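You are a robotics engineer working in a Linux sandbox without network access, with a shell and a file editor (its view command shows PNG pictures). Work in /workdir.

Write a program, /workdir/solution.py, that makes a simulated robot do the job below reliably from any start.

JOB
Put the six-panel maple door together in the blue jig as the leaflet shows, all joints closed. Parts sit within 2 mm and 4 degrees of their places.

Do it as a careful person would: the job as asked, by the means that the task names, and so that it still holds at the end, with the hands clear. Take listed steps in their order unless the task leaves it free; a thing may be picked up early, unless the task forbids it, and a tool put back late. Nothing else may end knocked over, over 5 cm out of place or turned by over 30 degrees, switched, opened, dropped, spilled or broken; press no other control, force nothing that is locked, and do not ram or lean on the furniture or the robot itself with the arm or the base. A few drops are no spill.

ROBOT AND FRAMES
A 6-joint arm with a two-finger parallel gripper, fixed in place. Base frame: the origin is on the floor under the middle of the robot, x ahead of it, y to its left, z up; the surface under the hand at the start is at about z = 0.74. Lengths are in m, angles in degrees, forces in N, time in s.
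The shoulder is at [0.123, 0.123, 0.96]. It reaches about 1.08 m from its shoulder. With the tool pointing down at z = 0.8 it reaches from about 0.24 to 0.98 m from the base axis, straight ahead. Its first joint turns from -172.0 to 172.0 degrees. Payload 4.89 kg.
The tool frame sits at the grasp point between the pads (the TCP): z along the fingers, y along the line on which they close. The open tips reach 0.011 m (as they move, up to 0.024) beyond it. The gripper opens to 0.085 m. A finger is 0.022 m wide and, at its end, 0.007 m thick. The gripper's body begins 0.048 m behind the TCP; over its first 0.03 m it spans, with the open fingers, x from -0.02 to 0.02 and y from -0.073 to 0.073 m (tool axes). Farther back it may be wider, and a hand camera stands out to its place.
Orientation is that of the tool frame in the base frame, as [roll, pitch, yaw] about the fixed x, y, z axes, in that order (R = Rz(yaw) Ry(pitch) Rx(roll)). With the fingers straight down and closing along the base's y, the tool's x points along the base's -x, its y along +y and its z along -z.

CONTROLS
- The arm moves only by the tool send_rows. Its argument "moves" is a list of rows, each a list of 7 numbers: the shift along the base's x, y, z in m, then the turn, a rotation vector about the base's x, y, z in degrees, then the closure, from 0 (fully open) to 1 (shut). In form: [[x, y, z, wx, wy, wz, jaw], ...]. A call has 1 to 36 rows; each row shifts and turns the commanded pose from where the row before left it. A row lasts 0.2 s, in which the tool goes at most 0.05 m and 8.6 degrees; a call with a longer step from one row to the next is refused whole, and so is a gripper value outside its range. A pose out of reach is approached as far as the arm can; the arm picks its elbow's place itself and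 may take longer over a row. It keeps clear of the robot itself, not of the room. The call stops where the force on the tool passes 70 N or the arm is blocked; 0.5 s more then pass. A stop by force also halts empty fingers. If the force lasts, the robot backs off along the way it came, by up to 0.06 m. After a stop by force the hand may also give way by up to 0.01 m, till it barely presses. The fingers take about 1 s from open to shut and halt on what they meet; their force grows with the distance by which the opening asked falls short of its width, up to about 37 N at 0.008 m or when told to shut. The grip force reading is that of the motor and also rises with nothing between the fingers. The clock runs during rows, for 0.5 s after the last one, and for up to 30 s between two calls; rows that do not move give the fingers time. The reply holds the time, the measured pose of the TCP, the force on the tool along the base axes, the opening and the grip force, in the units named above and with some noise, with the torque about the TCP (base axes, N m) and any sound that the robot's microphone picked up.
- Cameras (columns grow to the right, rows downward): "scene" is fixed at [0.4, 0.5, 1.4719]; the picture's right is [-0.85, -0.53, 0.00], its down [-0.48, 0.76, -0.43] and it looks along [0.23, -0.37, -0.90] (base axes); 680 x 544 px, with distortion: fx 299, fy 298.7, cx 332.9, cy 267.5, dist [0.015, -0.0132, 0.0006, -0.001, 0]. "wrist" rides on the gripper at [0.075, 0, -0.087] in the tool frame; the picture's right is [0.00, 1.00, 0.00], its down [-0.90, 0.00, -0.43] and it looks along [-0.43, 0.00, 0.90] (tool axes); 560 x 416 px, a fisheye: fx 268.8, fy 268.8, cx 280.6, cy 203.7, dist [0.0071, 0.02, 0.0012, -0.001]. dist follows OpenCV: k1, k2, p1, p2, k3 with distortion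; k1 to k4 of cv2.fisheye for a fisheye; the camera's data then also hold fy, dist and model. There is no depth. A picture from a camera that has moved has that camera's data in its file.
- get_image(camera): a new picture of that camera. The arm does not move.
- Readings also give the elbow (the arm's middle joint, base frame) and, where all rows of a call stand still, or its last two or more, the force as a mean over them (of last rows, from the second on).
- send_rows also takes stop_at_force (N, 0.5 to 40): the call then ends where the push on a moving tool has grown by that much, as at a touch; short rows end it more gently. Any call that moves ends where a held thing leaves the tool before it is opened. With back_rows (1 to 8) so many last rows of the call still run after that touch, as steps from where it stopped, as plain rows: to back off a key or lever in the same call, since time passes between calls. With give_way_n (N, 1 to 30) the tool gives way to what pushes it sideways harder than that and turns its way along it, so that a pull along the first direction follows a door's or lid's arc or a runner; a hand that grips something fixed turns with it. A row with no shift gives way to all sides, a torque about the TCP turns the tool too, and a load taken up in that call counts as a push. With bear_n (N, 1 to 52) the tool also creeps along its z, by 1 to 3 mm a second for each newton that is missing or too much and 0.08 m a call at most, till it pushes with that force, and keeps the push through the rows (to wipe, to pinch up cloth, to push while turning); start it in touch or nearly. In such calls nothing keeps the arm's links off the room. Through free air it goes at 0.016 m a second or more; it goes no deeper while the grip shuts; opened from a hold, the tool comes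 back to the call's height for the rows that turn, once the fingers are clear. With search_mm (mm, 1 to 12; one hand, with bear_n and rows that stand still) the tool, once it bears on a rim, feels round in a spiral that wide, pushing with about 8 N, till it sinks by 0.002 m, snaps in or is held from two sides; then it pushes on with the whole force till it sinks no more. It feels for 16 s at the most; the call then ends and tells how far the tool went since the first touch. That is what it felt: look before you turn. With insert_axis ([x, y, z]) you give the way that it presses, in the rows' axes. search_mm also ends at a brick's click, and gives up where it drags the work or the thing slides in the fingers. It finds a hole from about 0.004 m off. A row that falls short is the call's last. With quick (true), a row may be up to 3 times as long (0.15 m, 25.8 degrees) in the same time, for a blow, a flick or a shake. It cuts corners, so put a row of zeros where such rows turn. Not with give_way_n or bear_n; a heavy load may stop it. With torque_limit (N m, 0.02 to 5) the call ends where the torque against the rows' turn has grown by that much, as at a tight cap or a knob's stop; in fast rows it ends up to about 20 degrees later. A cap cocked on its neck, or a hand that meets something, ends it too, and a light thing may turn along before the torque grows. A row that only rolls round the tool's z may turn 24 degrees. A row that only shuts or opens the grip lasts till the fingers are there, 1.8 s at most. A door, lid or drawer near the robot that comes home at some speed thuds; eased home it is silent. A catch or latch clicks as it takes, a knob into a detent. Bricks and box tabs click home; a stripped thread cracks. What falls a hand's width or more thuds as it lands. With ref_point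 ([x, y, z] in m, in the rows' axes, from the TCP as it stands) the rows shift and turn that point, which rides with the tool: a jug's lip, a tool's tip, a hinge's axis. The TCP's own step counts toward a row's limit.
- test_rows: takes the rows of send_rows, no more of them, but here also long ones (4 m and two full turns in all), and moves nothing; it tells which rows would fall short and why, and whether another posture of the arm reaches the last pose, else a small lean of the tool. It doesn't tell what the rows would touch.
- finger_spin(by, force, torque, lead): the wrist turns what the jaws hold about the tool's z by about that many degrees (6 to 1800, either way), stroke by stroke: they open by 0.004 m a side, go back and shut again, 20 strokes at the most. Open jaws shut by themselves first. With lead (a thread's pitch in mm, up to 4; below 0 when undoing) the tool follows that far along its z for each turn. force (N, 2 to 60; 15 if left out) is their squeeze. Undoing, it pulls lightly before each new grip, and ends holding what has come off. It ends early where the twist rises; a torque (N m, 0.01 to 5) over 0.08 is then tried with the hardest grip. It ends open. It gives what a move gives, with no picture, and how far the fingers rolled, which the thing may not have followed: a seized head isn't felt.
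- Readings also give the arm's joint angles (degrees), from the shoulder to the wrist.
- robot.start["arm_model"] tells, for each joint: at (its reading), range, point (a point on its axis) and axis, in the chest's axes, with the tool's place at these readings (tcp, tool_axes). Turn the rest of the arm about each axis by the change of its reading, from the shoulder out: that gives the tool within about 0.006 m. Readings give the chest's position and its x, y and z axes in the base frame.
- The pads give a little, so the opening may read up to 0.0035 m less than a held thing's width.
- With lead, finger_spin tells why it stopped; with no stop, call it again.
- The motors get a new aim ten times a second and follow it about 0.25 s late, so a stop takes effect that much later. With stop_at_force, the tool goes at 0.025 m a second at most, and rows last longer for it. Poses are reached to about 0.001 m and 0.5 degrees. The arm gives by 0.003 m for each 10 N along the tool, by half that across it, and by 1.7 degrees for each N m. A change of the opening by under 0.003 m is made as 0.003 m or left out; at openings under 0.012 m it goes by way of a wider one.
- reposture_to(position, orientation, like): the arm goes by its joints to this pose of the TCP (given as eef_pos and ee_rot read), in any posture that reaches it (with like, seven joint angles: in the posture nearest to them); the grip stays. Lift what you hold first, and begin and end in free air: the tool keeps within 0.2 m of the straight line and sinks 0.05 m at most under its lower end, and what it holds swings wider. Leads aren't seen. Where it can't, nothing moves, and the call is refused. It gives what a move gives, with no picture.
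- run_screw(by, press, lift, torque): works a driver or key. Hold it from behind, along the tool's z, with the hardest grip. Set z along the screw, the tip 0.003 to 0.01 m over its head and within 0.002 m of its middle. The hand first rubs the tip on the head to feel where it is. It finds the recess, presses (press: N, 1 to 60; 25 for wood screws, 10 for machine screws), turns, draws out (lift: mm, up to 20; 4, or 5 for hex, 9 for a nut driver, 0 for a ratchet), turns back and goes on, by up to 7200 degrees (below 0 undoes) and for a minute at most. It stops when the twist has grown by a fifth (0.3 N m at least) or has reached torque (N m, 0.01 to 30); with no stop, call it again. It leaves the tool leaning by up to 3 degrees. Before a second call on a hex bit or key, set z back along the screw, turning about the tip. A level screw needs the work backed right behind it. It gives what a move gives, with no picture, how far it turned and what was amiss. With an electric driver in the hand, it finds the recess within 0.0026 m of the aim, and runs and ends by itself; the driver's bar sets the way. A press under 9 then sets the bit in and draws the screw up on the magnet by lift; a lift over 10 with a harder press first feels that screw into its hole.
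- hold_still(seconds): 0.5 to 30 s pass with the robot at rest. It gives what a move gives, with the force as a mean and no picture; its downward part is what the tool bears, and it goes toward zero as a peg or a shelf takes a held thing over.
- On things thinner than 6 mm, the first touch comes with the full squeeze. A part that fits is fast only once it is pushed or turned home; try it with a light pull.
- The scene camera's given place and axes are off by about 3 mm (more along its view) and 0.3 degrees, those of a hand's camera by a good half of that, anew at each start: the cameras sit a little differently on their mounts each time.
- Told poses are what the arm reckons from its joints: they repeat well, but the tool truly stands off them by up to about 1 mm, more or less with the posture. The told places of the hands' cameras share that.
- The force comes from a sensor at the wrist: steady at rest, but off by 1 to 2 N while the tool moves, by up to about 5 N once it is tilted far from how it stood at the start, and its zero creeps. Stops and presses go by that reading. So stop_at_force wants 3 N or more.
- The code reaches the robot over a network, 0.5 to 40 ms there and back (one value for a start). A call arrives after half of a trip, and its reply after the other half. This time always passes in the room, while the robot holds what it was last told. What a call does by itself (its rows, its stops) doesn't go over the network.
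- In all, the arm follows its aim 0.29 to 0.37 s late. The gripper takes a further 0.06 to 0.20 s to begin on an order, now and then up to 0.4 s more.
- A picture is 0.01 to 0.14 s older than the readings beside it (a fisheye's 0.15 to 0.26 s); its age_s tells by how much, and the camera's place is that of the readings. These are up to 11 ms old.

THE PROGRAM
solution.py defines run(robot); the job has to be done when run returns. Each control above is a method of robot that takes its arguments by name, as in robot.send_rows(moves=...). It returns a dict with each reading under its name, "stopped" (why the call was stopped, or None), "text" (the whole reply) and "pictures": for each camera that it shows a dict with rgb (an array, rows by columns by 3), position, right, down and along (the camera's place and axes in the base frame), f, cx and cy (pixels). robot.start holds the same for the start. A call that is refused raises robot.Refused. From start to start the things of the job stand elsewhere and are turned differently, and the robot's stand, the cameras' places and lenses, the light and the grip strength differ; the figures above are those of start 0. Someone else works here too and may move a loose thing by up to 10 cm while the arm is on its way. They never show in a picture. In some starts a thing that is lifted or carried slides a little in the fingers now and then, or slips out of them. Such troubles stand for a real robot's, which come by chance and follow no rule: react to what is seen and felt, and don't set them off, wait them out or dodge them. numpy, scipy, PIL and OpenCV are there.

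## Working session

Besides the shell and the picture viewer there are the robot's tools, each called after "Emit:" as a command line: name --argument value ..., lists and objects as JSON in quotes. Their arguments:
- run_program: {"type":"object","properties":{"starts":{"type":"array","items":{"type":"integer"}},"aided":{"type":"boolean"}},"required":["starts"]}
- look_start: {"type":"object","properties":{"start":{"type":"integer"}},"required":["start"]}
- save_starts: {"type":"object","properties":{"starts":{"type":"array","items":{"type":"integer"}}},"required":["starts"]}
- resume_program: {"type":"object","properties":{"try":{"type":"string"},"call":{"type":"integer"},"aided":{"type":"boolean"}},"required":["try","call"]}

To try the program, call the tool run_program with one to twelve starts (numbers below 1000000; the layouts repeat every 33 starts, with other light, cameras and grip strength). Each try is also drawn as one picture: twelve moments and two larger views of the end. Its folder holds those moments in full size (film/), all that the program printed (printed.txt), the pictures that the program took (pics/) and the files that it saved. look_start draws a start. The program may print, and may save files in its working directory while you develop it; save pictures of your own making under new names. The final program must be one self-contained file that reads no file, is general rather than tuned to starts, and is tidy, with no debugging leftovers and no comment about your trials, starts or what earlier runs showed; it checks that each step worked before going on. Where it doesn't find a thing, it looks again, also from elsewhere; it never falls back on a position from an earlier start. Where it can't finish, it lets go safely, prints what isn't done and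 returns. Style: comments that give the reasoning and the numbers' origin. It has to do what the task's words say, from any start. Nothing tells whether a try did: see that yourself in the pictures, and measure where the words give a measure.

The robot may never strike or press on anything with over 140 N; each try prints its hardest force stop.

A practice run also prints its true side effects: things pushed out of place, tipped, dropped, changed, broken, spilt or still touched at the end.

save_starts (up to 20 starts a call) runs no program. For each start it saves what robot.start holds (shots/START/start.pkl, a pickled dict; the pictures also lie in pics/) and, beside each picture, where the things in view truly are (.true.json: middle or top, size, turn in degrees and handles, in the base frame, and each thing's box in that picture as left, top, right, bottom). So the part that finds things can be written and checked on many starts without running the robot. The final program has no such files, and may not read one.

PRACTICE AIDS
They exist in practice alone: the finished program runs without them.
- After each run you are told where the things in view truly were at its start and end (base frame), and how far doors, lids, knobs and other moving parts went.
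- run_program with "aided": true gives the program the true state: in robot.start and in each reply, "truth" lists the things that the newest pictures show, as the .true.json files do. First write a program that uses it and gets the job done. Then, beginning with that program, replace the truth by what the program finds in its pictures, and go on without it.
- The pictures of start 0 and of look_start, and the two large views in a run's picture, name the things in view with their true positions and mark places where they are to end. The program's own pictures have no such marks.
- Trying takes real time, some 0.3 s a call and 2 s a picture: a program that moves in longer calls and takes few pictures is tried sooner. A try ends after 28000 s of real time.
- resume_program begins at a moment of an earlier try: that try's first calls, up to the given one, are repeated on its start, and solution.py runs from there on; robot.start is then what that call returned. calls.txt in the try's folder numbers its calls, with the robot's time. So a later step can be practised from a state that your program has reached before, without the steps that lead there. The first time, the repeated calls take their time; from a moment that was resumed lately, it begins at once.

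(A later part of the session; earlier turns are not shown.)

```bash
cd /workdir && cat src/i_job.py
```

```text
# ---------------------------------------------------------------- taking and setting down

class Handler(Planner):
    """Takes parts up and sets them down."""

    def aim_with(self, goal, point, height):
        """Moves a point that rides with the tool to a height over its goal, and corrects by the readings.

        The arm lands up to a millimetre and half a degree off its aim, but it reads its pose far better.
        """
        arm = self.arm
        arm.line(lifted(goal @ inv(point), height), still=2)
        for _ in range(2):
            error = (goal[:3, 3] - (arm.T @ point)[:3, 3]) * [1, 1, 0]
            if np.linalg.norm(error) > 0.6 * MM:
                arm.line(shift(*0.8 * error) @ arm.aim, still=2)

    def pick(self, plan):
        """Takes a resting part and lifts it clear of its neighbours."""
        arm, part, expected = self.arm, plan.part, plan.part.T

        def check(view):
            if not self.confirm(part, view):
                raise Mislaid(part)
            way, angle = apart(expected, part.T)
            if way > 6 * MM or angle > 4:
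                raise Trouble(f"a {part.shape.kind} has been moved")
        view = self.overlook(part.T[:3, 3], 0.3) if part.shape is STILE else None
        if view:            # only a look across a stile shows both its ends
            check(view)
        arm.grip(plan.opening)
        self.travel(lifted(part.T @ plan.grip, HOVER))
        check(self.look())
        arm.line(lifted(part.T @ plan.grip, 0.03), still=2)
        check(self.look())
        reached = arm.line(part.T @ plan.grip, step=0.004, still=1, stop_at_force=6)
        if reached:
            arm.grip(0)
        if not reached or not -3.5 * MM < arm.width - thickness(part.shape, plan.square) < 1.5 * MM + plan.opening / 10:
            arm.grip(plan.opening)
            arm.line(lifted(arm.aim, HOVER), step=0.015, still=2)
            raise Mislaid(part, "could not be gripped")
        # The pads centre the part and square it; along them it stays where it was.
        self.held, self.hold = part, inv(plan.square)
        self.hold[[0, 2], 3] += (inv(arm.T) @ part.T - inv(plan.grip))[[0, 2], 3]
        self.hold = turn(Y, numbers(inv(arm.T) @ part.T @ plan.grip)[4] / DEG) @ self.hold
        self.carry([lifted(arm.aim, h) for h in (0.003, 0.008, 0.015, 0.025, 0.04, HOVER)])

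    def carry(self, poses, **options):
        if not self.arm.send(poses, still=2, **options):
            raise Trouble(f"the arm was stopped: {self.arm.stopped}")

    def check_hold(self):
        """A picture in which the held part's pose in the fingers has been measured."""
        view, part = self.look(), self.held
        others, pads = self.others(part), view.tool @ shift(0, 0, 0.01)
        fit = Fit([view], part.shape, part.T, spread(0.5, 0.3, 0.5, 0.4, 0.5, 0.4), others, sides=True, frame=pads)
        # It may have slid along the pads or swivelled between them.
        ranges = {0: span(10 * MM, MM), 2: span(12 * MM, 1.5 * MM) + 9 * MM, 4: span(3 * DEG, 0.5 * DEG)}
        starts = [start for angle in (-12, -6, 0, 6, 12) for start in best_shifts(
            view, part.shape, pads @ turn(Y, angle) @ inv(pads) @ fit.T, ranges, 4, others, sides=True, frame=pads)]
        slid = max((Fit([view], part.shape, start, spread(3, 0.2, 3, 0.2, 3, 0.2), others, sides=True, frame=pads)
                    for start in [fit.T, *starts]), key=lambda f: f.evidence)
        part.T = (slid if slid.evidence > fit.evidence + 2 else fit).T
        self.hold = inv(view.tool) @ part.T
        return view

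    def let_go(self):
        self.arm.grip(self.arm.width + 2 * RELEASE)
        self.held = None
        self.withdraw()

    def set_down(self, T):
        """Sets the held part down on the bench, by feel."""
        arm, part = self.arm, self.held
        self.travel(lifted(T @ inv(self.hold), 0.04))
        self.check_hold()
        arm.line(lifted(T @ inv(self.hold), 0.015), step=0.01)
        arm.line(lifted(T @ inv(self.hold), -0.004), step=0.002, still=1, stop_at_force=5)
        part.T = T
        self.let_go()

    def move_over(self, part, slot, planned=()):
        """Moves a part on the bench to where it can go straight to a place. False if it can't be done."""
        plan = self.reach_for(part)
        there = self.free_place(part, plan.square, slot, planned) if plan else None
        if there is None:
            return False
        self.pick(plan)
        self.set_down(there)
        return True


# ---------------------------------------------------------------- putting the door together

class Joiner(Handler):
    def hosts(self, slot):
        """The places of the parts that guide a part into its own place."""
        if slot.shape.kind == "rail":
            return self.steps[0]
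        return [rail for rail in self.steps[1] if rail.part and abs(rail.at[0, 3] - slot.at[0, 3]) < slot.shape.half[0] + 0.03]

    def target(self, slot, view=None):
        """Where a part belongs (door's axes), going by where its hosts really stand."""
        places, errors = [], []
        for host in self.hosts(slot):
            part = host.part
            if view:
                fit = Fit([view], part.shape, part.T, spread(0.7, 0.7, 0.2, 0.2, 0.1, 0.1), self.others(part), within=0.3)
                if fit.support > 0.5:
                    part.T = fit.T
            mouth = np.array([(slot if part.shape is STILE else host).at[0, 3], 0, host.at[2, 3] + part.shape.half[2]])
            places.append(mouth[0] - slot.at[0, 3])
            errors.append(apply(inv(self.jig.T) @ part.T @ inv(host.at @ host.attitude), mouth) - mouth)
        if not places:
            return self.jig.T @ slot.at
        dx, dy, _ = np.mean(errors, 0)
        slope = np.dot(places, np.array(errors)[:, 1]) / (np.dot(places, places) + 0.01)
        return self.jig.T @ slot.at @ shift(dx, dy) @ turn(Z, slope / DEG)

    def lower(self, slot, home, floor):
        """Lowers the held part by feel, down to a height over its place. Returns the height it got to."""
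        arm, axes = self.arm, home[:3, :3].T
        force, torque = arm.force, arm.torque       # what the sensor reads in free air

        def height(tool):
            return (tool @ self.hold)[2, 3] - home[2, 3]

        def go(to, step, limit):
            return arm.line(lifted(arm.aim, to - height(arm.aim)), step=step, still=2, stop_at_force=limit)

        last, stride, nudges = np.zeros(3), 0.0, 0
        while nudges < 14:
            now = height(arm.aim)
            ahead = slot.catches[slot.catches - 4.5 * MM < now]
            if now < floor + 0.1 * MM or (not floor and not len(ahead)):
                break
            # Past a catch in small steps: 6 N on one end, which takes 2.5 mm, would swivel the part in the
            # fingers. They begin 4.5 mm early, in case it has slid down in them.
            stopped = not go(max(floor, min(now - 2 * MM, ahead.max(initial=-1) + 4.5 * MM)), 0.005, 7)
            push = axes @ (arm.force - force)
            foot = apply(arm.T @ self.hold, (0, 0, 0)) - slot.shape.half[2] * Z
            twist = axes[1] @ (arm.torque - torque + np.cross(arm.T[:3, 3] - foot, arm.force - force))
            if not (stopped or push[2] > 2.5 or (slot.shape is STILE and abs(twist) > 0.2)):
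                continue
            # A lead-in pushes the right way. An end that lands on a flat shows by its torque.
            way = np.sign(push) * (np.abs(push) > 1.2) * [1, 1, 0]
            if abs(twist) > 0.08 and slot.shape.kind != "rail" and slot not in self.steps[-1]:
                way[0] = np.sign(twist)
            if not way.any() or height(arm.T) < slot.catches[-1] - 2.5 * MM:
                return height(arm.T)
            # A muntin has 0.4 mm of play; longer strides follow only while the way stays the same.
            stride = min(stride + 0.2 * MM, 1.2 * MM) if way @ last > 0 else 0.5 * MM
            last, nudges = way, nudges + 1
            clear = lifted(arm.aim, height(arm.T) + 2 * MM - height(arm.aim))      # or the host would be dragged along
            arm.send([clear, clear, shift(*axes.T @ way * stride) @ clear], still=1)
        if not floor and nudges < 14:
            go(-4 * MM, 0.0015, 7)      # too deep by what the arm gives, to press it home
        return height(arm.T)

    def deepest(self, slot, goal):
        """The least height over its place at which the held part can be let go, for the hand's sake."""
        things, width = self.obstacles()[1:], self.arm.width + 2 * RELEASE
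        for height in np.arange(slot.short, slot.catches[0] / 2, 0.002):
            if self.room(lifted(goal @ inv(self.hold), height), width, things, load=False) > MM:
                return height
        raise Trouble(f"the hand has no room to set the {slot.name}")

    def insert(self, plan):
        """Puts the held part in its place and lets go."""
        arm, slot, part = self.arm, plan.slot, self.held
        entry, foot = slot.catches[0], shift(0, 0, -part.shape.half[2])
        # A part that the camera sees edge on shows best beside the door, against the blue plate.
        aside = shift(0, 0.022 + part.shape.half[1] if part.shape.kind in ("panel", "muntin") else 0, 0)

        def tool_at(place, height):
            return lifted(place @ plan.attitude, entry + height) @ inv(self.hold)
        self.travel(tool_at(self.target(slot) @ aside, ABOVE))
        for dx, dy in ((0, 0), (0, 0), (0, 1.5), (0, -1.5), (2.5, 0), (-2.5, 0)):
            self.carry(arm.steps(arm.aim, tool_at(self.target(slot) @ aside, 0.018), 0.01))
            home = self.target(slot, self.check_hold())
            floor = self.deepest(slot, home @ plan.attitude)
            self.carry(arm.steps(arm.aim, tool_at(home, 0.014), 0.01))
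            self.aim_with(home @ shift(dx * MM, dy * MM) @ foot, self.hold @ inv(plan.attitude) @ foot, entry + 0.007)
            # Once it is past its last catch, a part can't but go home.
            if self.lower(slot, home, floor) < max(floor + 3 * MM, slot.catches[-1] - 2.5 * MM):
                break
            self.carry(arm.steps(arm.aim, lifted(arm.aim, (home - arm.aim @ self.hold)[2, 3] + entry + 0.018), 0.008))
        else:
            raise Trouble(f"the {slot.name} doesn't go in")
        part.T, part.fitted, slot.part, slot.attitude = home @ plan.attitude, True, part, plan.attitude
        self.let_go()

    def proud(self, slot):
        """How far a fitted part stands above its place at its two ends; None if it isn't seen there."""
        part, front = slot.part, heading(self.jig.T[:3, 1])
        home = self.jig.T @ slot.at
        for distances in ((0.24, 0.2, 0.28), (0.3, 0.34)):
            view = self.look_at(apply(home, (0, 0, part.shape.half[2] / 2)),
                                [(distance, slant, front + swerve) for swerve in (0, 25, -25)
                                 for distance in distances for slant in (50, 40, 60, 30)])
            if view is None:
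                continue
            others, prior = self.others(part), spread(1, 0.4, 3, 0.2, 1, 0.2)
            fit = Fit([view], part.shape, part.T, prior, others, reach=4.0)
            if fit.support < 0.5:
                ranges = {2: span(0.012, 1.5 * MM), 4: span(0.009, 1.5 * MM) / part.shape.half[0]}
                fit = Fit([view], part.shape, best_shift(view, part.shape, part.T, ranges, others), prior, others)
            if fit.support >= 0.5:
                ends = np.outer([-1, 1], X) * part.shape.half
                return apply(inv(home) @ fit.T @ inv(slot.attitude), ends)[:, 2]
        return None

    def press(self, slot, x):
        """Pushes a fitted part down with the shut fingers at a point along it. Returns its height there."""
        arm, half = self.arm, slot.shape.half
        arm.grip(0)
        things = self.obstacles(slot.part)[1:]
        top = self.jig.T @ slot.at @ shift(x, 0, half[2] + (0.024 if slot.shape.kind == "rail" else 0))
        for tilt, yaw in itertools.product((0, 15, 30, 40), (90, 0, 180, -90)):
            touch = top @ shift(0, 0, finger_drop(0, tilt)) @ pointing_down(yaw, tilt)
            if self.strain([lifted(touch, up) for up in (-0.002, 0.02, 0.04)], 0, things) < 4:
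                self.travel(lifted(touch, 0.04))
                arm.line(lifted(touch, 0.014), step=0.01)
                arm.line(lifted(touch, -0.006), step=0.002, still=1, stop_at_force=15)
                height = (arm.T - touch)[2, 3]
                arm.line(lifted(arm.aim, 0.04), step=0.015, still=1)
                return height
        return None

    def inspect(self, slot):
        """Looks whether a part is home, and presses on an end that is not."""
        for _ in range(3):
            ends = self.proud(slot)
            print("   ends", ends if ends is None else ends * 1e3)
            if ends is None:
                raise Trouble(f"the {slot.name} is not in its place")
            if ends.max() < 1.5 * MM:
                return
            height = self.press(slot, slot.shape.half[0] * (2 * ends.argmax() - 1) * (0.9 if slot.shape is STILE else 0.3))
            print("   pressed", height)
        raise Trouble(f"the {slot.name} stands proud")

    def prepare(self, slot):
        """A plan for a place. A part that can't go straight there is first moved over."""
        kind = slot.shape.kind
        if not all(p.known for p in self.loose(kind)):
            self.identify(kind)
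        parts = [p for p in self.loose(kind) if p.shape is slot.shape and p.known]
        if slot.shape is STILE:
            parts = [p for p in parts if p.T[2, 2] * slot.attitudes[0][2, 2] > 0.9]
        # The farthest comes first: the fuller the jig, the less the arm can reach past it.
        for part in sorted(parts, key=lambda p: -np.linalg.norm(p.T[:3, 3] - self.arm.points[0])):
            plan = self.choose(slot, [part])
            if not plan and kind != "panel" and self.move_over(part, slot):
                plan = self.choose(slot, [part])
            if plan:
                return plan
        raise Trouble(f"no {slot.shape.name} can be taken")

    def fetch_muntins(self):
        """Brings over the muntins that the standing rails would put out of reach."""
        rails = [blocks(MIDDLE_RAIL.hull, self.jig.T @ slot.at) for slot in self.steps[1]]
        for part in self.loose("muntin"):
            if not self.choose(self.steps[3][1], [part], rails, bound=4.5):
                self.move_over(part, self.steps[3][1], rails)

    def recover(self, trouble):
        """Gets back to empty fingers and a true idea of the bench."""
        arm, part = self.arm, getattr(trouble, "part", None)
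        if self.held and arm.width < thickness(self.held.shape, inv(self.hold)) - 3.5 * MM:
            part, self.held = self.held, None
            part.T = arm.T @ self.hold
        if self.held:
            raise trouble
        if part:
            self.parts.remove(part)
            self.search(np.r_[part.T[:2, 3], self.bench])

    def keep_at(self, task, *args):
        """Does a task, starting it afresh after each mishap."""
        for _ in range(8):
            try:
                return task(*args)
            except Trouble as trouble:
                print(f"{trouble}; trying again")
                self.recover(trouble)
        raise Trouble("too many mishaps")

    def put_in(self, slot):
        if self.missing():
            self.search()
        if not slot.part:
            plan = self.prepare(slot)
            self.pick(plan)
            self.insert(plan)
        self.inspect(slot)

    def build(self):
        self.keep_at(self.survey)
        for step in self.steps:
            if step is self.steps[1]:
                self.keep_at(self.fetch_muntins)
            for slot in step:
                self.keep_at(self.put_in, slot)
```

```bash
cd /workdir && cat src/g_find.py src/g_strays.py
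```

```text
# ---------------------------------------------------------------- finding things

class Mislaid(Trouble):
    """A loose part is not where it was last seen."""

    def __init__(self, part, why="is not where it was"):
        super().__init__(f"a {part.shape.kind} {why}")
        self.part = part


class Rest:
    """A way in which a shape stands, and the level rectangle that then shows from above (mm)."""

    def __init__(self, shape, attitude, top, length, width, least):
        self.shape, self.attitude, self.least = shape, attitude, least
        self.top, self.length, self.width = top * MM, length * MM, width * MM
        self.middle = 0.0 if shape is JIG else self.top - np.abs(attitude[2, :3]) @ shape.half


UPRIGHT, ON_SIDE = np.eye(4), turn(X, 90)
RAIL_FLAT = turn(Z, 90) @ ON_SIDE
JIG_REST = Rest(JIG, UPRIGHT, 11.1, 549.4, 89, 25)
IN_HOLDER = Rest(PANEL, UPRIGHT, 91.4, 118.6, 5.7, 36)
RESTS = [Rest(STILE, turn(X, 180), 45, 480, 19, 22), Rest(MIDDLE_RAIL, RAIL_FLAT, 19, 160, 45, 20), IN_HOLDER,
         Rest(MUNTIN, UPRIGHT, 30, 99.2, 19, 15)]
NEEDED = {"stile": 2, "rail": 4, "muntin": 3, "panel": 6}


def facing(target, distance, slant, yaw):
    """The tool pose whose camera sees a point `slant` degrees off the vertical, from the side `yaw`.

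    The point then lies 10 degrees off the fingers' direction, amid the picture's unhidden part.
    """
    T = pointing_down(yaw, 10 - slant)
    eye = target - distance * (T @ turn(Y, -10))[:3, 2]
    return shift(*(eye - T[:3, :3] @ CAMERA[:3, 3])) @ T


def is_grooved(view, part, face, others):
    """Whether a narrow face has a groove, or None if the picture doesn't settle it."""
    half = part.shape.half
    line = face * half + np.linspace(-0.65, 0.65, 21)[:, None] * half * (half == half.max())
    # The middle and the two lips; seen from the side, a groove is darkest just under its upper lip.
    across = np.array([-5.2, 0, 5.2, -7.5, 7.5]) + 0.6 * part.T[2, 1]
    points = apply(part.T, line[:, None] + across[:, None] * MM * Y)
    uv = view.project(points)
    good = view.shows(uv).all(1) & (unit(view.eye - points[:, 1]) @ (part.T[:3, :3] @ face) > 0.5)
    for shape, T in others:
        good &= ~shape.hides(T, view.eye, points.reshape(-1, 3)).reshape(points.shape[:2]).any(1)
    if good.sum() < 7 or np.median(np.linalg.norm(uv[good, 0] - uv[good, 2], axis=1)) < 7:     # pixels
        return None
    light = sample(view.smooth, uv[good]).sum(-1) + 1
    # A plain face is evenly shaded; a groove is a fifth darker than its lips or more.
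    ratio = np.median(2 * light[:, 1] / (light[:, 0] + light[:, 2]))
    return None if 0.85 < ratio < 0.92 else bool(ratio < 0.9)


class Bench(Cell):
    """Finds the jig, and the parts as they are laid out."""

    def loose(self, kind):
        return [p for p in self.parts if p.shape.kind == kind and not p.fitted]

    def missing(self):
        return [kind for kind, count in NEEDED.items() if sum(p.shape.kind == kind for p in self.parts) < count]

    def look_at(self, target, choices):
        """A picture of a point from the first of some (distance, slant, yaw) that the arm can take."""
        for choice in choices:
            goal = facing(target, *choice)
            if self.room(goal) > 0.012 and self.route(goal) is not None:
                self.travel(goal)
                return self.look()
        return None

    def overlook(self, target, distance=0.38):
        """A picture of the bench round a point, from as steeply above as the arm reaches."""
        toward = heading(self.arm.points[0] - target)
        return self.look_at(target, [(distance, slant, yaw) for slant in (12, 22, 32, 42, 50)
                                     for yaw in (180, toward)])

    def rest_fit(self, part, view, slack=0.0):
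        """Fits a resting part, which stays level. It may be up to `slack` from where it is thought to be."""
        T, others = part.T, self.others(part)
        up = np.abs(T[2, :3]) > 0.7
        if slack:
            ranges = {axis: span(slack, 1.5 * MM) for axis in np.flatnonzero(~up)}
            ranges[3 + up.argmax()] = span(4.0, 1.5) * MM / part.shape.half.max()
            T = best_shift(view, part.shape, T, ranges, others)
        prior = np.r_[np.where(up, 0.5, 5) * MM, np.where(up, 3, 0.05) * DEG]
        fit = Fit([view], part.shape, T, prior, others, reach=4.0)
        twist = numbers(fit.T @ inv(T))[5] / DEG
        fit.T = pose((turn(Z, twist) @ T)[:3, :3], (*fit.T[:2, 3], T[2, 3]))
        return fit

    def confirm(self, part, view, slack=6 * MM):
        """Whether the picture shows a resting part about where it is thought to be; refines its pose."""
        if part.level:
            fit = self.rest_fit(part, view)
            if fit.support < 0.85 and slack:
                fit = max(fit, self.rest_fit(part, view, slack), key=lambda f: f.support * f.count)
            # Less proof is needed for a part that is known already: a short edge may be hard to see.
            there = fit.support > 0.6 or (part in self.parts and fit.support > 0.4 and fit.score > 0.55)
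        else:
            fit = Fit([view], part.shape, part.T, spread(0.4, 0.4, 0.4, 0.4, 0.4, 0.4), self.others(part), sides=True)
            there = fit.score > 0.35
        if there and fit.count > 20:
            part.T = fit.T
            return True
        return False

    def candidates(self, view, rest, near, radius):
        """Parts that a picture may show in one way of standing, with their scores."""
        found = find_rectangles(view, self.bench + rest.top, rest.length, rest.width, rest.shape.colour,
                                near, radius, rest.least)
        return [(score, view, Part(rest.shape, T @ shift(0, 0, rest.middle - rest.top) @ rest.attitude))
                for score, T in found[:8]]

    def detect(self, views, near=None, radius=0.3, rests=RESTS):
        """Adds the missing parts that the pictures show."""
        for rest in rests:
            if rest.shape.kind not in self.missing():
                continue
            found = [c for view in views for c in self.candidates(view, rest, view.middle(self.bench) if near is None else near, radius)]
            for score, view, part in sorted(found, key=lambda c: -c[0]):
                taken = np.vstack([p.blocks() for p in [*self.parts, self.jig]])
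                if rest.shape.kind not in self.missing() or clearance(part.blocks(), taken) < -2 * MM:
                    continue
                # One rim of a grooved face and the lit side below it can pass for the whole face.
                if self.confirm(part, view, 14 * MM) and clearance(part.blocks(), taken) > -2 * MM:
                    self.parts.append(part)
                    self.note_grooves(part, views)
                    if rest is IN_HOLDER:       # its share of the holder, which is 90 mm wide and 24 high
                        self.holder.append(blocks([(-0.046, 0.046), (-0.021, 0.021), (-0.05, -0.025)], part.T))

    def note_grooves(self, part, views):
        """Reads the narrow faces of a stile or rail; once its grooves are clear, turns the model to suit."""
        if part.known:
            return
        faces, grooved = (Z, -Z) if part.shape is STILE else (X, -X), part.grooved
        for view, index in itertools.product(views, (0, 1)):
            if grooved[index] is None:
                grooved[index] = is_grooved(view, part, faces[index], self.others(part))
        settled = [p.shape for p in self.parts if p.known]
        one_groove = part.shape is STILE or False in grooved or settled.count(MIDDLE_RAIL) == 2
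        if one_groove and grooved != [None, None]:
            part.known = True
            if grooved[0] is False or (grooved[0] is None and grooved[1]):
                part.T = part.T @ turn(X if part.shape is STILE else Z, 180)
            if part.shape is MIDDLE_RAIL:
                part.shape = END_RAIL
        elif part.shape is MIDDLE_RAIL and (grooved == [True, True] or settled.count(END_RAIL) == 2):
            part.known = True

    def identify(self, kind):
        """Looks at the narrow faces of stiles or rails until it is clear where their grooves are."""
        # The outer rails and the faces toward the robot come first: that is the least way to go.
        parts = self.loose(kind)
        parts.sort(key=lambda p, all_parts=tuple(parts): -sum(apart(p.T, other.T)[0] for other in all_parts))
        for slant, side, part in itertools.product((50, 42), (1, -1), parts):
            self.note_grooves(part, [])
            normal = part.T[:3, 2 if kind == "stile" else 0]
            sign = side * np.sign(normal @ (self.arm.points[0] - part.T[:3, 3]))
            level = abs(normal[2]) > 0.5
            if part.known or (not level and part.grooved[int(sign < 0)] is not None):
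                continue
            view = self.overlook(part.T[:3, 3], 0.25) if level else self.look_at(
                part.T[:3, 3], [(0.2, slant - less, heading(sign * normal) + swerve)
                                for swerve in (0, 25, -25, 45, -45) for less in (0, 12)])
            if view:
                if not self.confirm(part, view):
                    raise Mislaid(part)
                self.note_grooves(part, [view])
        for part in parts:
            self.note_grooves(part, [])

    def find_jig(self):
        """Finds the jig, then calibrates the camera on it with the hand turned four ways."""
        for y, x in itertools.product((0.17, -0.15, 0.5), (0.72, 0.9)):
            view = self.overlook(np.array([x, y, self.bench]), 0.42)
            for _, _, jig in self.candidates(view, JIG_REST, (x, y), 0.25)[:2] if view else []:
                if self.confirm(jig, view, 0):
                    break
            else:
                continue
            # The door's frame: x along the jig, y toward the robot.
            jig.T = jig.T @ turn(Z, 0 if jig.T[:3, 1] @ jig.T[:3, 3] < 0 else 180)
            self.jig = jig
            break
        else:
            raise Trouble("the jig is not to be seen")
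        views = [view]
        for x, y, yaw, tilt in ((170, 10, 90, 0), (-170, -10, 90, -45), (-170, -20, 90, 0), (-170, 0, 0, 0), (-150, 0, 180, 0)):
            goal = self.jig.T @ shift(x * MM, y * MM, 0.135) @ pointing_down(yaw, tilt)
            if self.room(goal) > 0.02:
                self.travel(goal)
                views.append(self.look())
        self.calibrate(views)
        return views

    def tour(self):
        """Pictures of the whole bench, which reaches 0.7 m to each side of the jig and 0.4 m behind it."""
        for x, y in ((-0.45, 0.13), (-0.45, -0.12), (-0.1, -0.18), (0.0, 0.16), (0.43, 0.14), (0.4, -0.06)):
            view = self.overlook(apply(self.jig.T, (x, y, 0)))
            if view:
                yield view

    def fence(self, views):
        """Marks the white things behind the jig, the leaflet's board and the can, as room to keep off."""
        gx, gy = np.meshgrid(np.arange(-0.68, 0.68, 0.005), np.arange(-0.06, -0.41, -0.005))
        points = apply(self.jig.T, np.stack([gx, gy, 0 * gx], -1))
        white, seen = np.zeros(gx.shape), np.zeros(gx.shape)
        for view in views:
            uv = view.project(points)
            shown = view.shows(uv) & (unit(view.eye - points)[..., 2] > 0.45)
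            red, _, blue = np.moveaxis(sample(view.smooth, uv), -1, 0)
            white += shown & (blue > 0.8 * red) & (red > 125)
            seen += shown
        kernel = np.ones((5, 5), np.uint8)
        mask = cv2.morphologyEx((white > 0.5 * seen).astype(np.uint8), cv2.MORPH_CLOSE, kernel)
        count, labels = cv2.connectedComponents(cv2.morphologyEx(mask, cv2.MORPH_OPEN, kernel))
        for blob in (labels == i for i in range(1, count)):
            columns = blob.any(0)
            foot = np.c_[gx[0, columns], gy[blob.argmax(0)[columns], 0]]       # its outline toward the robot
            if len(foot) > 50:
                # The board leans back by a third of a right angle from its lower edge, and is 0.3 m high.
                edge = foot[foot[:, 1] > foot[:, 1].max() - 0.07]
                dx, dy, x, y = cv2.fitLine(edge.astype(np.float32), cv2.DIST_L1, 0, 0.01, 0.01).ravel()
                T = self.jig.T @ shift(x, y) @ turn(Z, np.arctan(dy / dx) / DEG) @ turn(X, 25)
                self.white.append(blocks([(edge[0, 0] - x - 0.02, edge[-1, 0] - x + 0.02), (-0.2, 0.005), (0, 0.32)], T))
            elif blob.sum() > 100:
                x, y = foot[foot[:, 1].argmax()]
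                self.white.append(blocks([(x - 0.08, x + 0.07), (y - 0.13, y + 0.03), (0, 0.14)], self.jig.T))


class Scout(Bench):
    """Keeps track of the parts, and finds those that have been moved or have fallen, however they lie."""

    def survey(self):
        self.parts, self.white, self.holder = [], [], []
        self.find_jig()
        views = list(self.tour())
        self.fence(views)
        self.detect(views)
        # Whatever lies between things that stand on the bench is bench, too.
        corners = [apply(p.T, p.shape.points)[:, :2] for p in [*self.parts, self.jig]]
        self.ground = cv2.convexHull(np.vstack(corners).astype(np.float32))[:, 0].astype(float)

    def review(self, view):
        """Refines the loose parts that a picture shows well, and forgets those that aren't there."""
        for part in [p for p in self.parts if not p.fitted]:
            whole = len(Outline(view, part.shape, part.T).uv)
            shown = len(Outline(view, part.shape, part.T, self.others(part), within=0.48).uv)
            if shown > max(40, 0.7 * whole) and not self.confirm(part, view):
                self.parts.remove(part)

    def laid_down(self, shape, T):
        """The pose squarely on the bench that is nearest to a given one."""
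        axis = np.abs(T[2, :3]).argmax()
        up = T[:3, axis] * np.sign(T[2, axis])
        tilt = turn(unit(np.cross(up, Z)), np.arccos(min(up[2], 1)) / DEG)
        return pose((tilt @ T)[:3, :3], (*T[:2, 3], self.bench + shape.half[axis]))

    def locate(self, views, spots):
        """The missing part that accounts for the stray wood in front of some points, or None."""
        rng, backdrops = np.random.default_rng(0), [Backdrop(view, self) for view in views]
        solids = np.vstack([self.slab(), *[blocks(p.shape.boxes, p.T) for p in [*self.parts, self.jig]]])
        points = rng.choice(spots, 20000)
        points += unit(views[0].eye - points) * rng.uniform(0, 0.4, (len(points), 1)) ** 2

        def judged(shape, T):
            """The pose refined on the edges, with its merit."""
            for _ in range(2):
                fit = Fit(views, shape, T, spread(3, 3, 3, 4, 3, 3), self.others(None), sides=True, reach=4.0)
                T = fit.T
            cover = sum(backdrop.cover(shape, T[None, :3, :3], T[None, :3, 3])[0] for backdrop in backdrops)
            # It can't cut into things, and it is unlikely to float.
            possible = fit.count > 60 and cover > 0 and clearance(blocks(shape.boxes, T), solids) > -3 * MM
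            floats = clearance(blocks(shape.hull, T), self.obstacles()) > 4 * MM
            return possible * np.sqrt(abs(cover)) * (fit.score - 0.2 - 0.15 * floats), fit.score, shape, T
        found = []
        for shape in [rest.shape for rest in RESTS if rest.shape.kind in self.missing()]:
            evidence = np.array([backdrop.evidence(shape, points) for backdrop in backdrops])
            seeds = points[np.argsort(-np.minimum(evidence, 3 * evidence).sum(0))[:1000]]
            starts = []
            for T in silhouette_poses(backdrops, shape, seeds, self.bench, rng):
                # Blur makes wood look larger than it is, and so nearer.
                for start in (T, lifted(T, -4 * MM), self.laid_down(shape, T)):
                    if all(np.abs(apply(start, shape.points) - apply(other, shape.points)).max() > 2 * MM for other in starts):
                        starts.append(start)
            found += [judged(shape, T) for T in starts]
        best = max(found, key=lambda option: option[0])
        # Outlines say least about the roll round a part's length and the place along it: try others.
        for size in np.geomspace(1, 0.3, 60):
            _, _, shape, T = best
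            T = T @ turn(shape.length, rng.normal() * 30 * size) @ shift(*rng.normal(size=3) * (shape.half / 12 + 3 * MM) * size)
            best = max(best, judged(shape, T), key=lambda option: option[0])
        merit, score, shape, T = best
        if merit <= 0 or score < 0.45 or self.outside(T[:3, 3]) > 0.12:
            return None
        square = self.laid_down(shape, T)
        level = np.abs(apply(square, shape.points) - apply(T, shape.points)).max() < 2.5 * MM
        return Part(shape, square if level else T, level)

    def circle(self, target, distance):
        """Up to four pictures of a point, from sides that are well apart and from which nothing hides it."""
        toward, taken = heading(self.arm.points[0] - target), []
        for turned in (0, 60, 120, -60, -120, 180, 90, -90, 30, -30, 150, -150):
            choices = [(way, slant, toward + turned) for slant in (35, 25, 45, 15) for way in (distance, distance + 0.08)]
            choices = [choice for choice in choices if not any(
                shape.hides(T, (facing(target, *choice) @ CAMERA)[:3, 3], target[None])[0] for shape, T in self.others(None))]
            if len(taken) < 4 and all(abs((turned - other + 180) % 360 - 180) > 45 for other in taken):
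                view = self.look_at(target, choices)
                if view:
                    taken.append(turned)
                    yield view

    def hunt(self, view, tried):
        """Takes a closer look at the stray wood in a picture. `tried` holds the places looked at in vain."""
        while self.missing():
            blobs = [blob for blob in Backdrop(view, self).blobs(2e-4)      # a tenth of a muntin's top
                     if all(np.linalg.norm(blob.mean(0) - place) > 0.04 for place in tried)]
            if not blobs:
                return
            blobs.sort(key=lambda blob: self.outside(blob.mean(0)) > 0.04)      # that far out it may be the floor
            middle = blobs[0].mean(0)
            target = middle + unit(view.eye - middle) * 0.025
            views = [view, *self.circle(target, 0.36 if "stile" in self.missing() else 0.26)]
            for close in views[1:]:
                self.review(close)
            part = self.locate(views, blobs[0])
            if part:
                self.parts.append(part)
                self.note_grooves(part, views)
            else:
                tried.append(middle)

    def search(self, near=None):
        """Looks for the missing parts: round a point, then on the whole bench, then behind the door."""
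        first = [] if near is None else [self.overlook(np.r_[near[:2], self.bench], 0.34)]
        behind = (view for x in (-0.15, 0.15) for view in self.circle(apply(self.jig.T, (x, -0.07, 0.02)), 0.34))
        tried = []
        for view in itertools.chain(first, self.tour(), behind):
            if view:
                self.review(view)
                if len(self.parts) < sum(NEEDED.values()) - 2:      # too many to tell apart by their outlines
                    self.detect([view])
                self.hunt(view, tried)
            if not self.missing():
                return

    def find_again(self, part):
        self.parts.remove(part)
        self.search(part.T[:3, 3])
```

```bash
cd /workdir && cat src/d_fit.py src/d_silhouette.py
```

```text
# ---------------------------------------------------------------- fitting shapes to pictures

class Outline:
    """The edge points of a shape that a view should show, and where."""

    def __init__(self, view, shape, T, others=(), sides=False, within=9.0):
        R = T[:3, :3]
        points = apply(T, shape.points)
        to_eye = unit(view.eye - points)
        n1, n2 = shape.n1 @ R.T, shape.n2 @ R.T
        c1, c2 = (n1 * to_eye).sum(1), (n2 * to_eye).sum(1)
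        # The light comes from above: an upward face is brighter than whatever lies past its edge.
        lit1, lit2 = (n1[:, 2] > 0.75) & (c1 > 0.2), (n2[:, 2] > 0.75) & (c2 > 0.2)
        lit = lit1 | lit2
        outward = np.where((lit1 | (~lit & (c1 > c2)))[:, None], n2, n1)
        keep = lit.copy()
        if sides:       # an upright face shows its edge only against the background
            keep |= (np.maximum(c1, c2) > 0.02) & (np.minimum(c1, c2) < 0.02)
        uv = view.project(points)
        keep &= view.shows(uv) & (np.linalg.norm(view.eye - points, axis=1) < within)
        for solid, where in [(shape, T), *others]:
            if keep.any():
                keep[keep] = ~solid.hides(where, view.eye, points[keep])
        self.view, self.colour = view, shape.colour
        self.points, self.uv, self.lit = shape.points[keep], uv[keep], lit[keep] & (not sides)
        self.direction = np.abs(shape.along[keep]).argmax(1)
        self.share = np.bincount(shape.edge[keep])[shape.edge[keep]] ** -0.7      # short edges count, too
        self.tangent = unit(view.project(points[keep] + 1e-4 * shape.along[keep] @ R.T) - self.uv)
        self.normal = self.tangent[:, ::-1] * [-1, 1]
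        side = ((view.project(points[keep] + 1e-4 * outward[keep]) - self.uv) * self.normal).sum(1)
        self.normal *= np.where(side < 0, -1, 1)[:, None]

    def contrast(self, step):
        """How much like this outline's edges a colour step from inside to outside is."""
        lit = self.lit.reshape((-1,) + (1,) * (step.ndim - 2))
        # Against white paper only the hue tells.
        signed = np.maximum(step @ (self.colour + 0.12), (step[..., 0] - step[..., 2]) * self.colour[0])
        return np.where(lit, signed, 0.8 * np.linalg.norm(step, axis=-1))

    def measure(self, reach):
        """Looks for each edge up to `reach` pixels to either side. Sets `found` and `offset`."""
        s = span(reach + 1, 0.25)
        grid = (self.uv[:, None, None] + s[:, None, None] * self.normal[:, None, None]
                + np.array([-1.0, 0, 1.0])[:, None] * self.tangent[:, None, None])
        profile = sample(self.view.smooth, grid, cv2.INTER_CUBIC).mean(2)
        slope, s = self.contrast(profile[:, :-4] - profile[:, 4:]), s[2:-2]
        peak = (slope[:, 2:-2] >= slope[:, 1:-3]) & (slope[:, 2:-2] > slope[:, 3:-1])
        k = np.argmax(np.where(peak, slope[:, 2:-2], 0) * np.exp(-0.5 * (s[2:-2] / reach) ** 2), 1) + 2
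        rows = np.arange(len(k))
        a, b, c = slope[rows, k - 2], slope[rows, k], slope[rows, k + 2]
        self.found = peak[rows, k - 2] & (b > 3.0)
        self.weight = np.clip(b / 12, 0.1, 1) * self.found
        self.offset = s[k] + np.clip(0.25 * (a - c) / np.minimum(a - 2 * b + c, -1e-6), -0.5, 0.5)
        self.offset -= 0.2 * self.lit       # blur makes a bright face look that much larger

    def misfit(self, T):
        """Pixels from each measured edge to where the shape at T has it."""
        return ((self.view.project(apply(T, self.points)) - self.uv) * self.normal).sum(1) - self.offset


class Fit:
    """A shape's pose, refined on its edges in some views.

    `prior` holds the six standard deviations of the first guess, in the shape's own axes.
    `support` is the share of expected edges that were seen in place, for the worse edge direction;
    `sigma` is what is left of the prior.
    """

    def __init__(self, views, shape, T, prior, others=(), sides=False, reach=3.0, within=9.0, frame=None):
        v, frame = np.zeros(6), T if frame is None else frame
        rest = inv(frame) @ T
        for r in (reach, min(reach, 2.0), 1.25):
            lines = [Outline(view, shape, frame @ motion(v) @ rest, others, sides, within) for view in views]
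            lines = [line for line in lines if len(line.uv)]
            if not lines:
                self.T, self.support, self.count, self.score, self.evidence, self.sigma = T, 0.0, 0, 0.0, 0.0, prior
                return
            for line in lines:
                line.measure(r)
            weight = np.concatenate([line.weight for line in lines])

            def misfit(v):
                return np.concatenate([line.misfit(frame @ motion(v) @ rest) for line in lines])
            v, covariance = least_squares(misfit, weight, v, prior, r)
        self.T, self.sigma = frame @ motion(v) @ rest, np.sqrt(np.diag(covariance))
        good = (weight > 0) & (np.abs(misfit(v)) < 0.9)
        direction = np.concatenate([line.direction for line in lines])
        shares = [good[direction == a].mean() for a in range(3) if (direction == a).sum() >= 5]
        self.support, self.count = min(shares, default=0.0), int(good.sum())
        share = np.concatenate([line.share for line in lines])
        self.score = np.average(weight * np.exp(-(misfit(v) / 0.8) ** 2), weights=share)
        self.evidence = (self.score - 0.35) * share.sum()


def least_squares(misfit, weight, v, prior, reach):
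    """Gauss-Newton steps that give little weight to edges far off. Returns v and its covariance."""
    r = misfit(v)
    J = np.stack([(misfit(v + 1e-5 * e) - r) / 1e-5 for e in np.eye(len(v))], 1)
    for scale in (0.7, 0.5, 0.35, 0.3, 0.3):
        # Half a pixel for each point: neighbours' errors aren't independent.
        w = weight / (1 + (r / (scale * reach)) ** 2) ** 2 / 0.5 ** 2
        H = J.T @ (J * w[:, None]) + np.diag(prior ** -2.0)
        step = -np.linalg.solve(H, J.T @ (w * r) + v / prior ** 2)
        v, r = v + step, r + J @ step
    return v, np.linalg.inv(H)


def best_shifts(view, shape, T, ranges, count, others=(), sides=False, frame=None):
    """Tries a grid of motions of the shape ({which of the six: values}); returns the best few poses."""
    line = Outline(view, shape, T, others, sides)
    if len(line.uv) < 8:
        return [T]
    grid = np.zeros((int(np.prod([len(r) for r in ranges.values()])), 6))
    grid[:, list(ranges)] = list(itertools.product(*ranges.values()))
    frame, scores = T if frame is None else frame, []
    points = apply(inv(frame) @ T, line.points)
    for part in np.array_split(grid, len(grid) * len(line.uv) // 200000 + 1):
        moved = np.einsum("mij,nj->nmi", Rotation.from_rotvec(part[:, 3:]).as_matrix(), points) + part[:, :3]
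        uv = view.project(apply(frame, moved))
        out = 1.5 * line.normal[:, None]
        contrast = line.contrast(sample(view.smooth, uv - out) - sample(view.smooth, uv + out))
        scores.append(line.share @ (np.tanh(contrast / 30) * view.shows(uv)))
    scores = np.concatenate(scores).reshape([len(r) for r in ranges.values()])
    peaks = np.flatnonzero(scores == maximum_filter(scores, 3))
    return [frame @ motion(grid[i]) @ inv(frame) @ T for i in peaks[np.argsort(-scores.flat[peaks])[:count]]]


def best_shift(view, shape, T, ranges, others=(), sides=False, frame=None):
    return best_shifts(view, shape, T, ranges, 1, others, sides, frame)[0]


def find_rectangles(view, height, length, width, colour, near, radius, least):
    """Level rectangles of a material at a height, within `radius` of `near`: (score, pose), best first.

    The picture is laid flat onto that height. A place scores by the least of the colour steps over
    the rectangle's sides, so a piece of something longer or wider doesn't count.
    """
    cell = min(2.0 * MM, width / 4)
    axis = span(np.hypot(radius + length / 2, width / 2) + 0.01, cell)
    gx, gy = np.meshgrid(axis, axis)
    points = np.stack([gx + near[0], gy + near[1], np.full_like(gx, height)], -1)
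    uv = view.project(points)
    seen = (view.shows(uv) & (unit(view.eye - points)[..., 2] > 0.45)).astype(np.float32)
    flat = np.dstack([sample(view.smooth @ colour, uv) * seen, seen])
    # In the turned picture half the length is a whole number of cells, and so is half the width.
    a, b = 2 * int(np.clip(round(length / 0.01), 8, 32)), int(round(width / 2 / cell))
    step = np.array([length / 2 / a, width / 2 / b])
    inner = (radius / step).astype(int)
    middle = inner + [a + 2, b + 2]
    hits = []
    for angle in np.linspace(0, 180, int(length / cell * 0.6) + 1, endpoint=False):
        M = turn(Z, angle)[:2, :2] * step / cell
        level = cv2.warpAffine(flat, np.c_[M, len(axis) // 2 - M @ middle], tuple(2 * middle + 1),
                               flags=cv2.WARP_INVERSE_MAP | cv2.INTER_LINEAR)
        steps = []
        for box, sides in (((int(a * 0.8) | 1, 1), [(x * a // 2, y * b, 0, 2 * y) for x in (-1, 1) for y in (-1, 1)]),
                           ((1, int(b * 1.4) | 1), [(x * a, 0, 2 * x, 0) for x in (-1, 1)])):
            mean = cv2.blur(level, box)
            mean = np.where(mean[..., 1] > 0.5, mean[..., 0] / np.maximum(mean[..., 1], 0.5), np.float32("nan"))
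            for x, y, dx, dy in sides:
                inside, outside = (mean[b + 2 + y + k * dy:, a + 2 + x + k * dx:][:2 * inner[1] + 1, :2 * inner[0] + 1]
                                   for k in (-1, 1))
                steps.append(inside - outside)
        score = np.fmax(np.min(steps, 0) + 0.05 * sum(steps), 0)
        for j, i in zip(*np.nonzero((score > least) & (score == cv2.dilate(score, np.ones((5, 9)))))):
            at = (np.array([i, j]) - inner) * step
            hits.append((float(score[j, i]), shift(near[0], near[1], height) @ turn(Z, angle) @ shift(*at)))
    found = []
    for score, T in sorted(hits, key=lambda hit: -hit[0]):
        if all(np.linalg.norm(T[:3, 3] - other[:3, 3]) > max(width, 0.015) for _, other in found):
            found.append((score, T))
    return found


# ---------------------------------------------------------------- finding a part that may lie in any way

def cast(solids, eye, rays):
    """How far each ray goes before it meets one of some blocks."""
    nearest = np.full(rays.shape[:-1], np.inf)
    for block in itertools.chain(*solids):
        axes, way = block[6:].reshape(3, 3), block[:3] - eye
        cone = rays @ unit(way) > np.sqrt(max(1 - block[3:6] @ block[3:6] / (way @ way), 0)) - 1e-3
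        ends = (axes @ way + [[[-1]], [[1]]] * block[3:6]) / (rays[cone] @ axes.T + 1e-12)
        enter, leave = ends.min(0).max(1), ends.max(0).min(1)
        nearest[cone] = np.minimum(nearest[cone], np.where((0 < enter) & (enter < leave), enter, np.inf))
    return nearest


class Backdrop:
    """A picture, at half size, set against what a cell knows.

    `wood` is 1 where it shows wood that no known part accounts for, -1 where it shows bare bench
    or jig, and 0 where it can't tell. `depth` is the distance to the known things.
    """

    def __init__(self, view, cell):
        self.view, self.rays = view, view.rays()
        plane = (cell.bench - view.eye[2]) / np.minimum(self.rays[..., 2], -0.2)
        # The bench reaches some way past the outermost things on it.
        on_bench = (cell.outside(view.eye + self.rays * plane[..., None]) < 0.12) & (self.rays[..., 2] < -0.2)
        groups = ([cell.jig.blocks()], [p.blocks() for p in cell.parts if p.shape is not PANEL],
                  [p.blocks() for p in cell.parts if p.shape is PANEL], cell.white)
        layers = [np.where(on_bench, plane, 9.0), *(cast(group, view.eye, self.rays) for group in groups)]
        self.depth, front = np.min(layers, 0).astype(np.float32), np.argmin(layers, 0)
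        seen = (view.valid[::2, ::2] > 0) & (self.depth < 9)
        # Each less a rim, for the blur and for errors in the known poses.
        bare, frame, panel = (seen & (cv2.erode(mask.astype(np.uint8), np.ones((3, 3))) > 0)
                              for mask in (front < 2, front == 2, front == 3))
        # Colour as brightness, red over blue, and green over both, in logarithms from the bench's own.
        colour = np.log(cv2.GaussianBlur(view.rgb, (0, 0), 1.2)[::2, ::2] + 2) @ [[0, 1, -0.5], [1, 0, 1], [0, -1, -0.5]]
        colour -= np.median(colour[bare & (front == 0)], 0) if (bare & (front == 0)).any() else 0
        # Weights fitted to pictures in many lights: wood is greener than the bench, a panel redder than the frame.
        wood, red = np.tanh(colour @ [1.25, 0.75, 75] - 1.5), np.tanh(colour @ [2.4, 20, -55] + 0.3)
        self.wood = (wood * bare).astype(np.float32)
        self.over_frame = (0.4 * np.minimum(wood, red) * frame).astype(np.float32)
        self.over_panel = (0.4 * np.minimum(wood, -red) * panel).astype(np.float32)

    def blobs(self, least):
        """For each patch of stray wood over some area, the largest first: the points that it hides."""
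        mask = cv2.morphologyEx(((self.wood > 0.5) & (self.depth < 0.6)).astype(np.uint8), cv2.MORPH_OPEN, np.ones((2, 2)))
        labels = cv2.connectedComponents(mask)[1]
        areas = np.bincount(labels.ravel(), (mask * (2 * self.depth / self.view.f[0]) ** 2).ravel())
        return [self.view.eye + self.rays[labels == i] * self.depth[labels == i, None]
                for i in np.argsort(-np.bincount(labels.ravel())) if areas[i] > least]

    def evidence(self, shape, points):
        """What the picture says for or against a shape's wood at some points."""
        uv = self.view.project(points) / 2
        shown = np.linalg.norm(points - self.view.eye, axis=-1) < sample(self.depth, uv, cv2.INTER_NEAREST) + 2 * MM
        return sample(self.wood + (self.over_frame if shape is PANEL else self.over_panel), uv) * shown

    def cover(self, shape, rot, at):
        """For many poses of a shape: the stray wood that it covers, less the bare background (solid angle)."""
        points, normals = (v @ rot.transpose(0, 2, 1) for v in shape.skin)
        points = points + at[:, None]
        to_eye = self.view.eye - points
        angle = np.maximum((normals * to_eye).sum(-1), 0) / np.maximum(np.linalg.norm(to_eye, axis=-1), 0.1) ** 3
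        return (self.evidence(shape, points) * angle).sum(1)


def silhouette_poses(backdrops, shape, seeds, bench, rng):
    """Poses of a shape near some points that best cover the stray wood in some pictures.

    Many guesses each take random steps, which get shorter, and the worst drop out.
    """
    def scored(rot, at):
        at[:, 2] = np.maximum(at[:, 2], bench + (np.abs(rot[:, 2]) @ shape.hull[:, :, 1].T).max(1))
        return np.concatenate([sum(backdrop.cover(shape, rot[i:i + 600], at[i:i + 600]) for backdrop in backdrops)
                               for i in range(0, len(at), 600)])
    # Half of the guesses lie squarely on a face, as most things do.
    square = Rotation.from_euler("yxz", np.c_[np.full(3000, 90 * (shape.kind == "rail")), rng.integers(0, 2, 3000) * 90,
                                              rng.uniform(0, 180, 3000)], degrees=True)
    rot = Rotation.from_quat(np.vstack([square.as_quat(), rng.normal(size=(3000, 4))])).as_matrix()
    at = rng.choice(seeds, len(rot)) + np.einsum("nij,nj->ni", rot, rng.normal(size=(len(rot), 3)) * shape.half / 3)
    best = np.argsort(-scored(rot, at))[:150]
    lever = np.maximum(np.roll(shape.half, 1), np.roll(shape.half, 2))
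    for reach in np.geomspace(0.014, 0.001, 22):
        tries = 1800 // len(best)
        rot, at = rot[best.repeat(tries)], at[best.repeat(tries)]
        steps = rng.normal(size=(len(at), 6)) * reach * (rng.random((len(at), 6)) < 0.5)
        steps[::tries] = 0
        at += np.einsum("nij,nj->ni", rot, steps[:, :3])
        rot = rot @ Rotation.from_rotvec(steps[:, 3:] / lever).as_matrix()
        score = scored(rot, at).reshape(-1, tries)
        best = (score.argmax(1) + tries * np.arange(len(score)))[np.argsort(-score.max(1))[:max(10, int(len(score) * 0.85))]]
    return [pose(rot[i], at[i]) for i in best]
```

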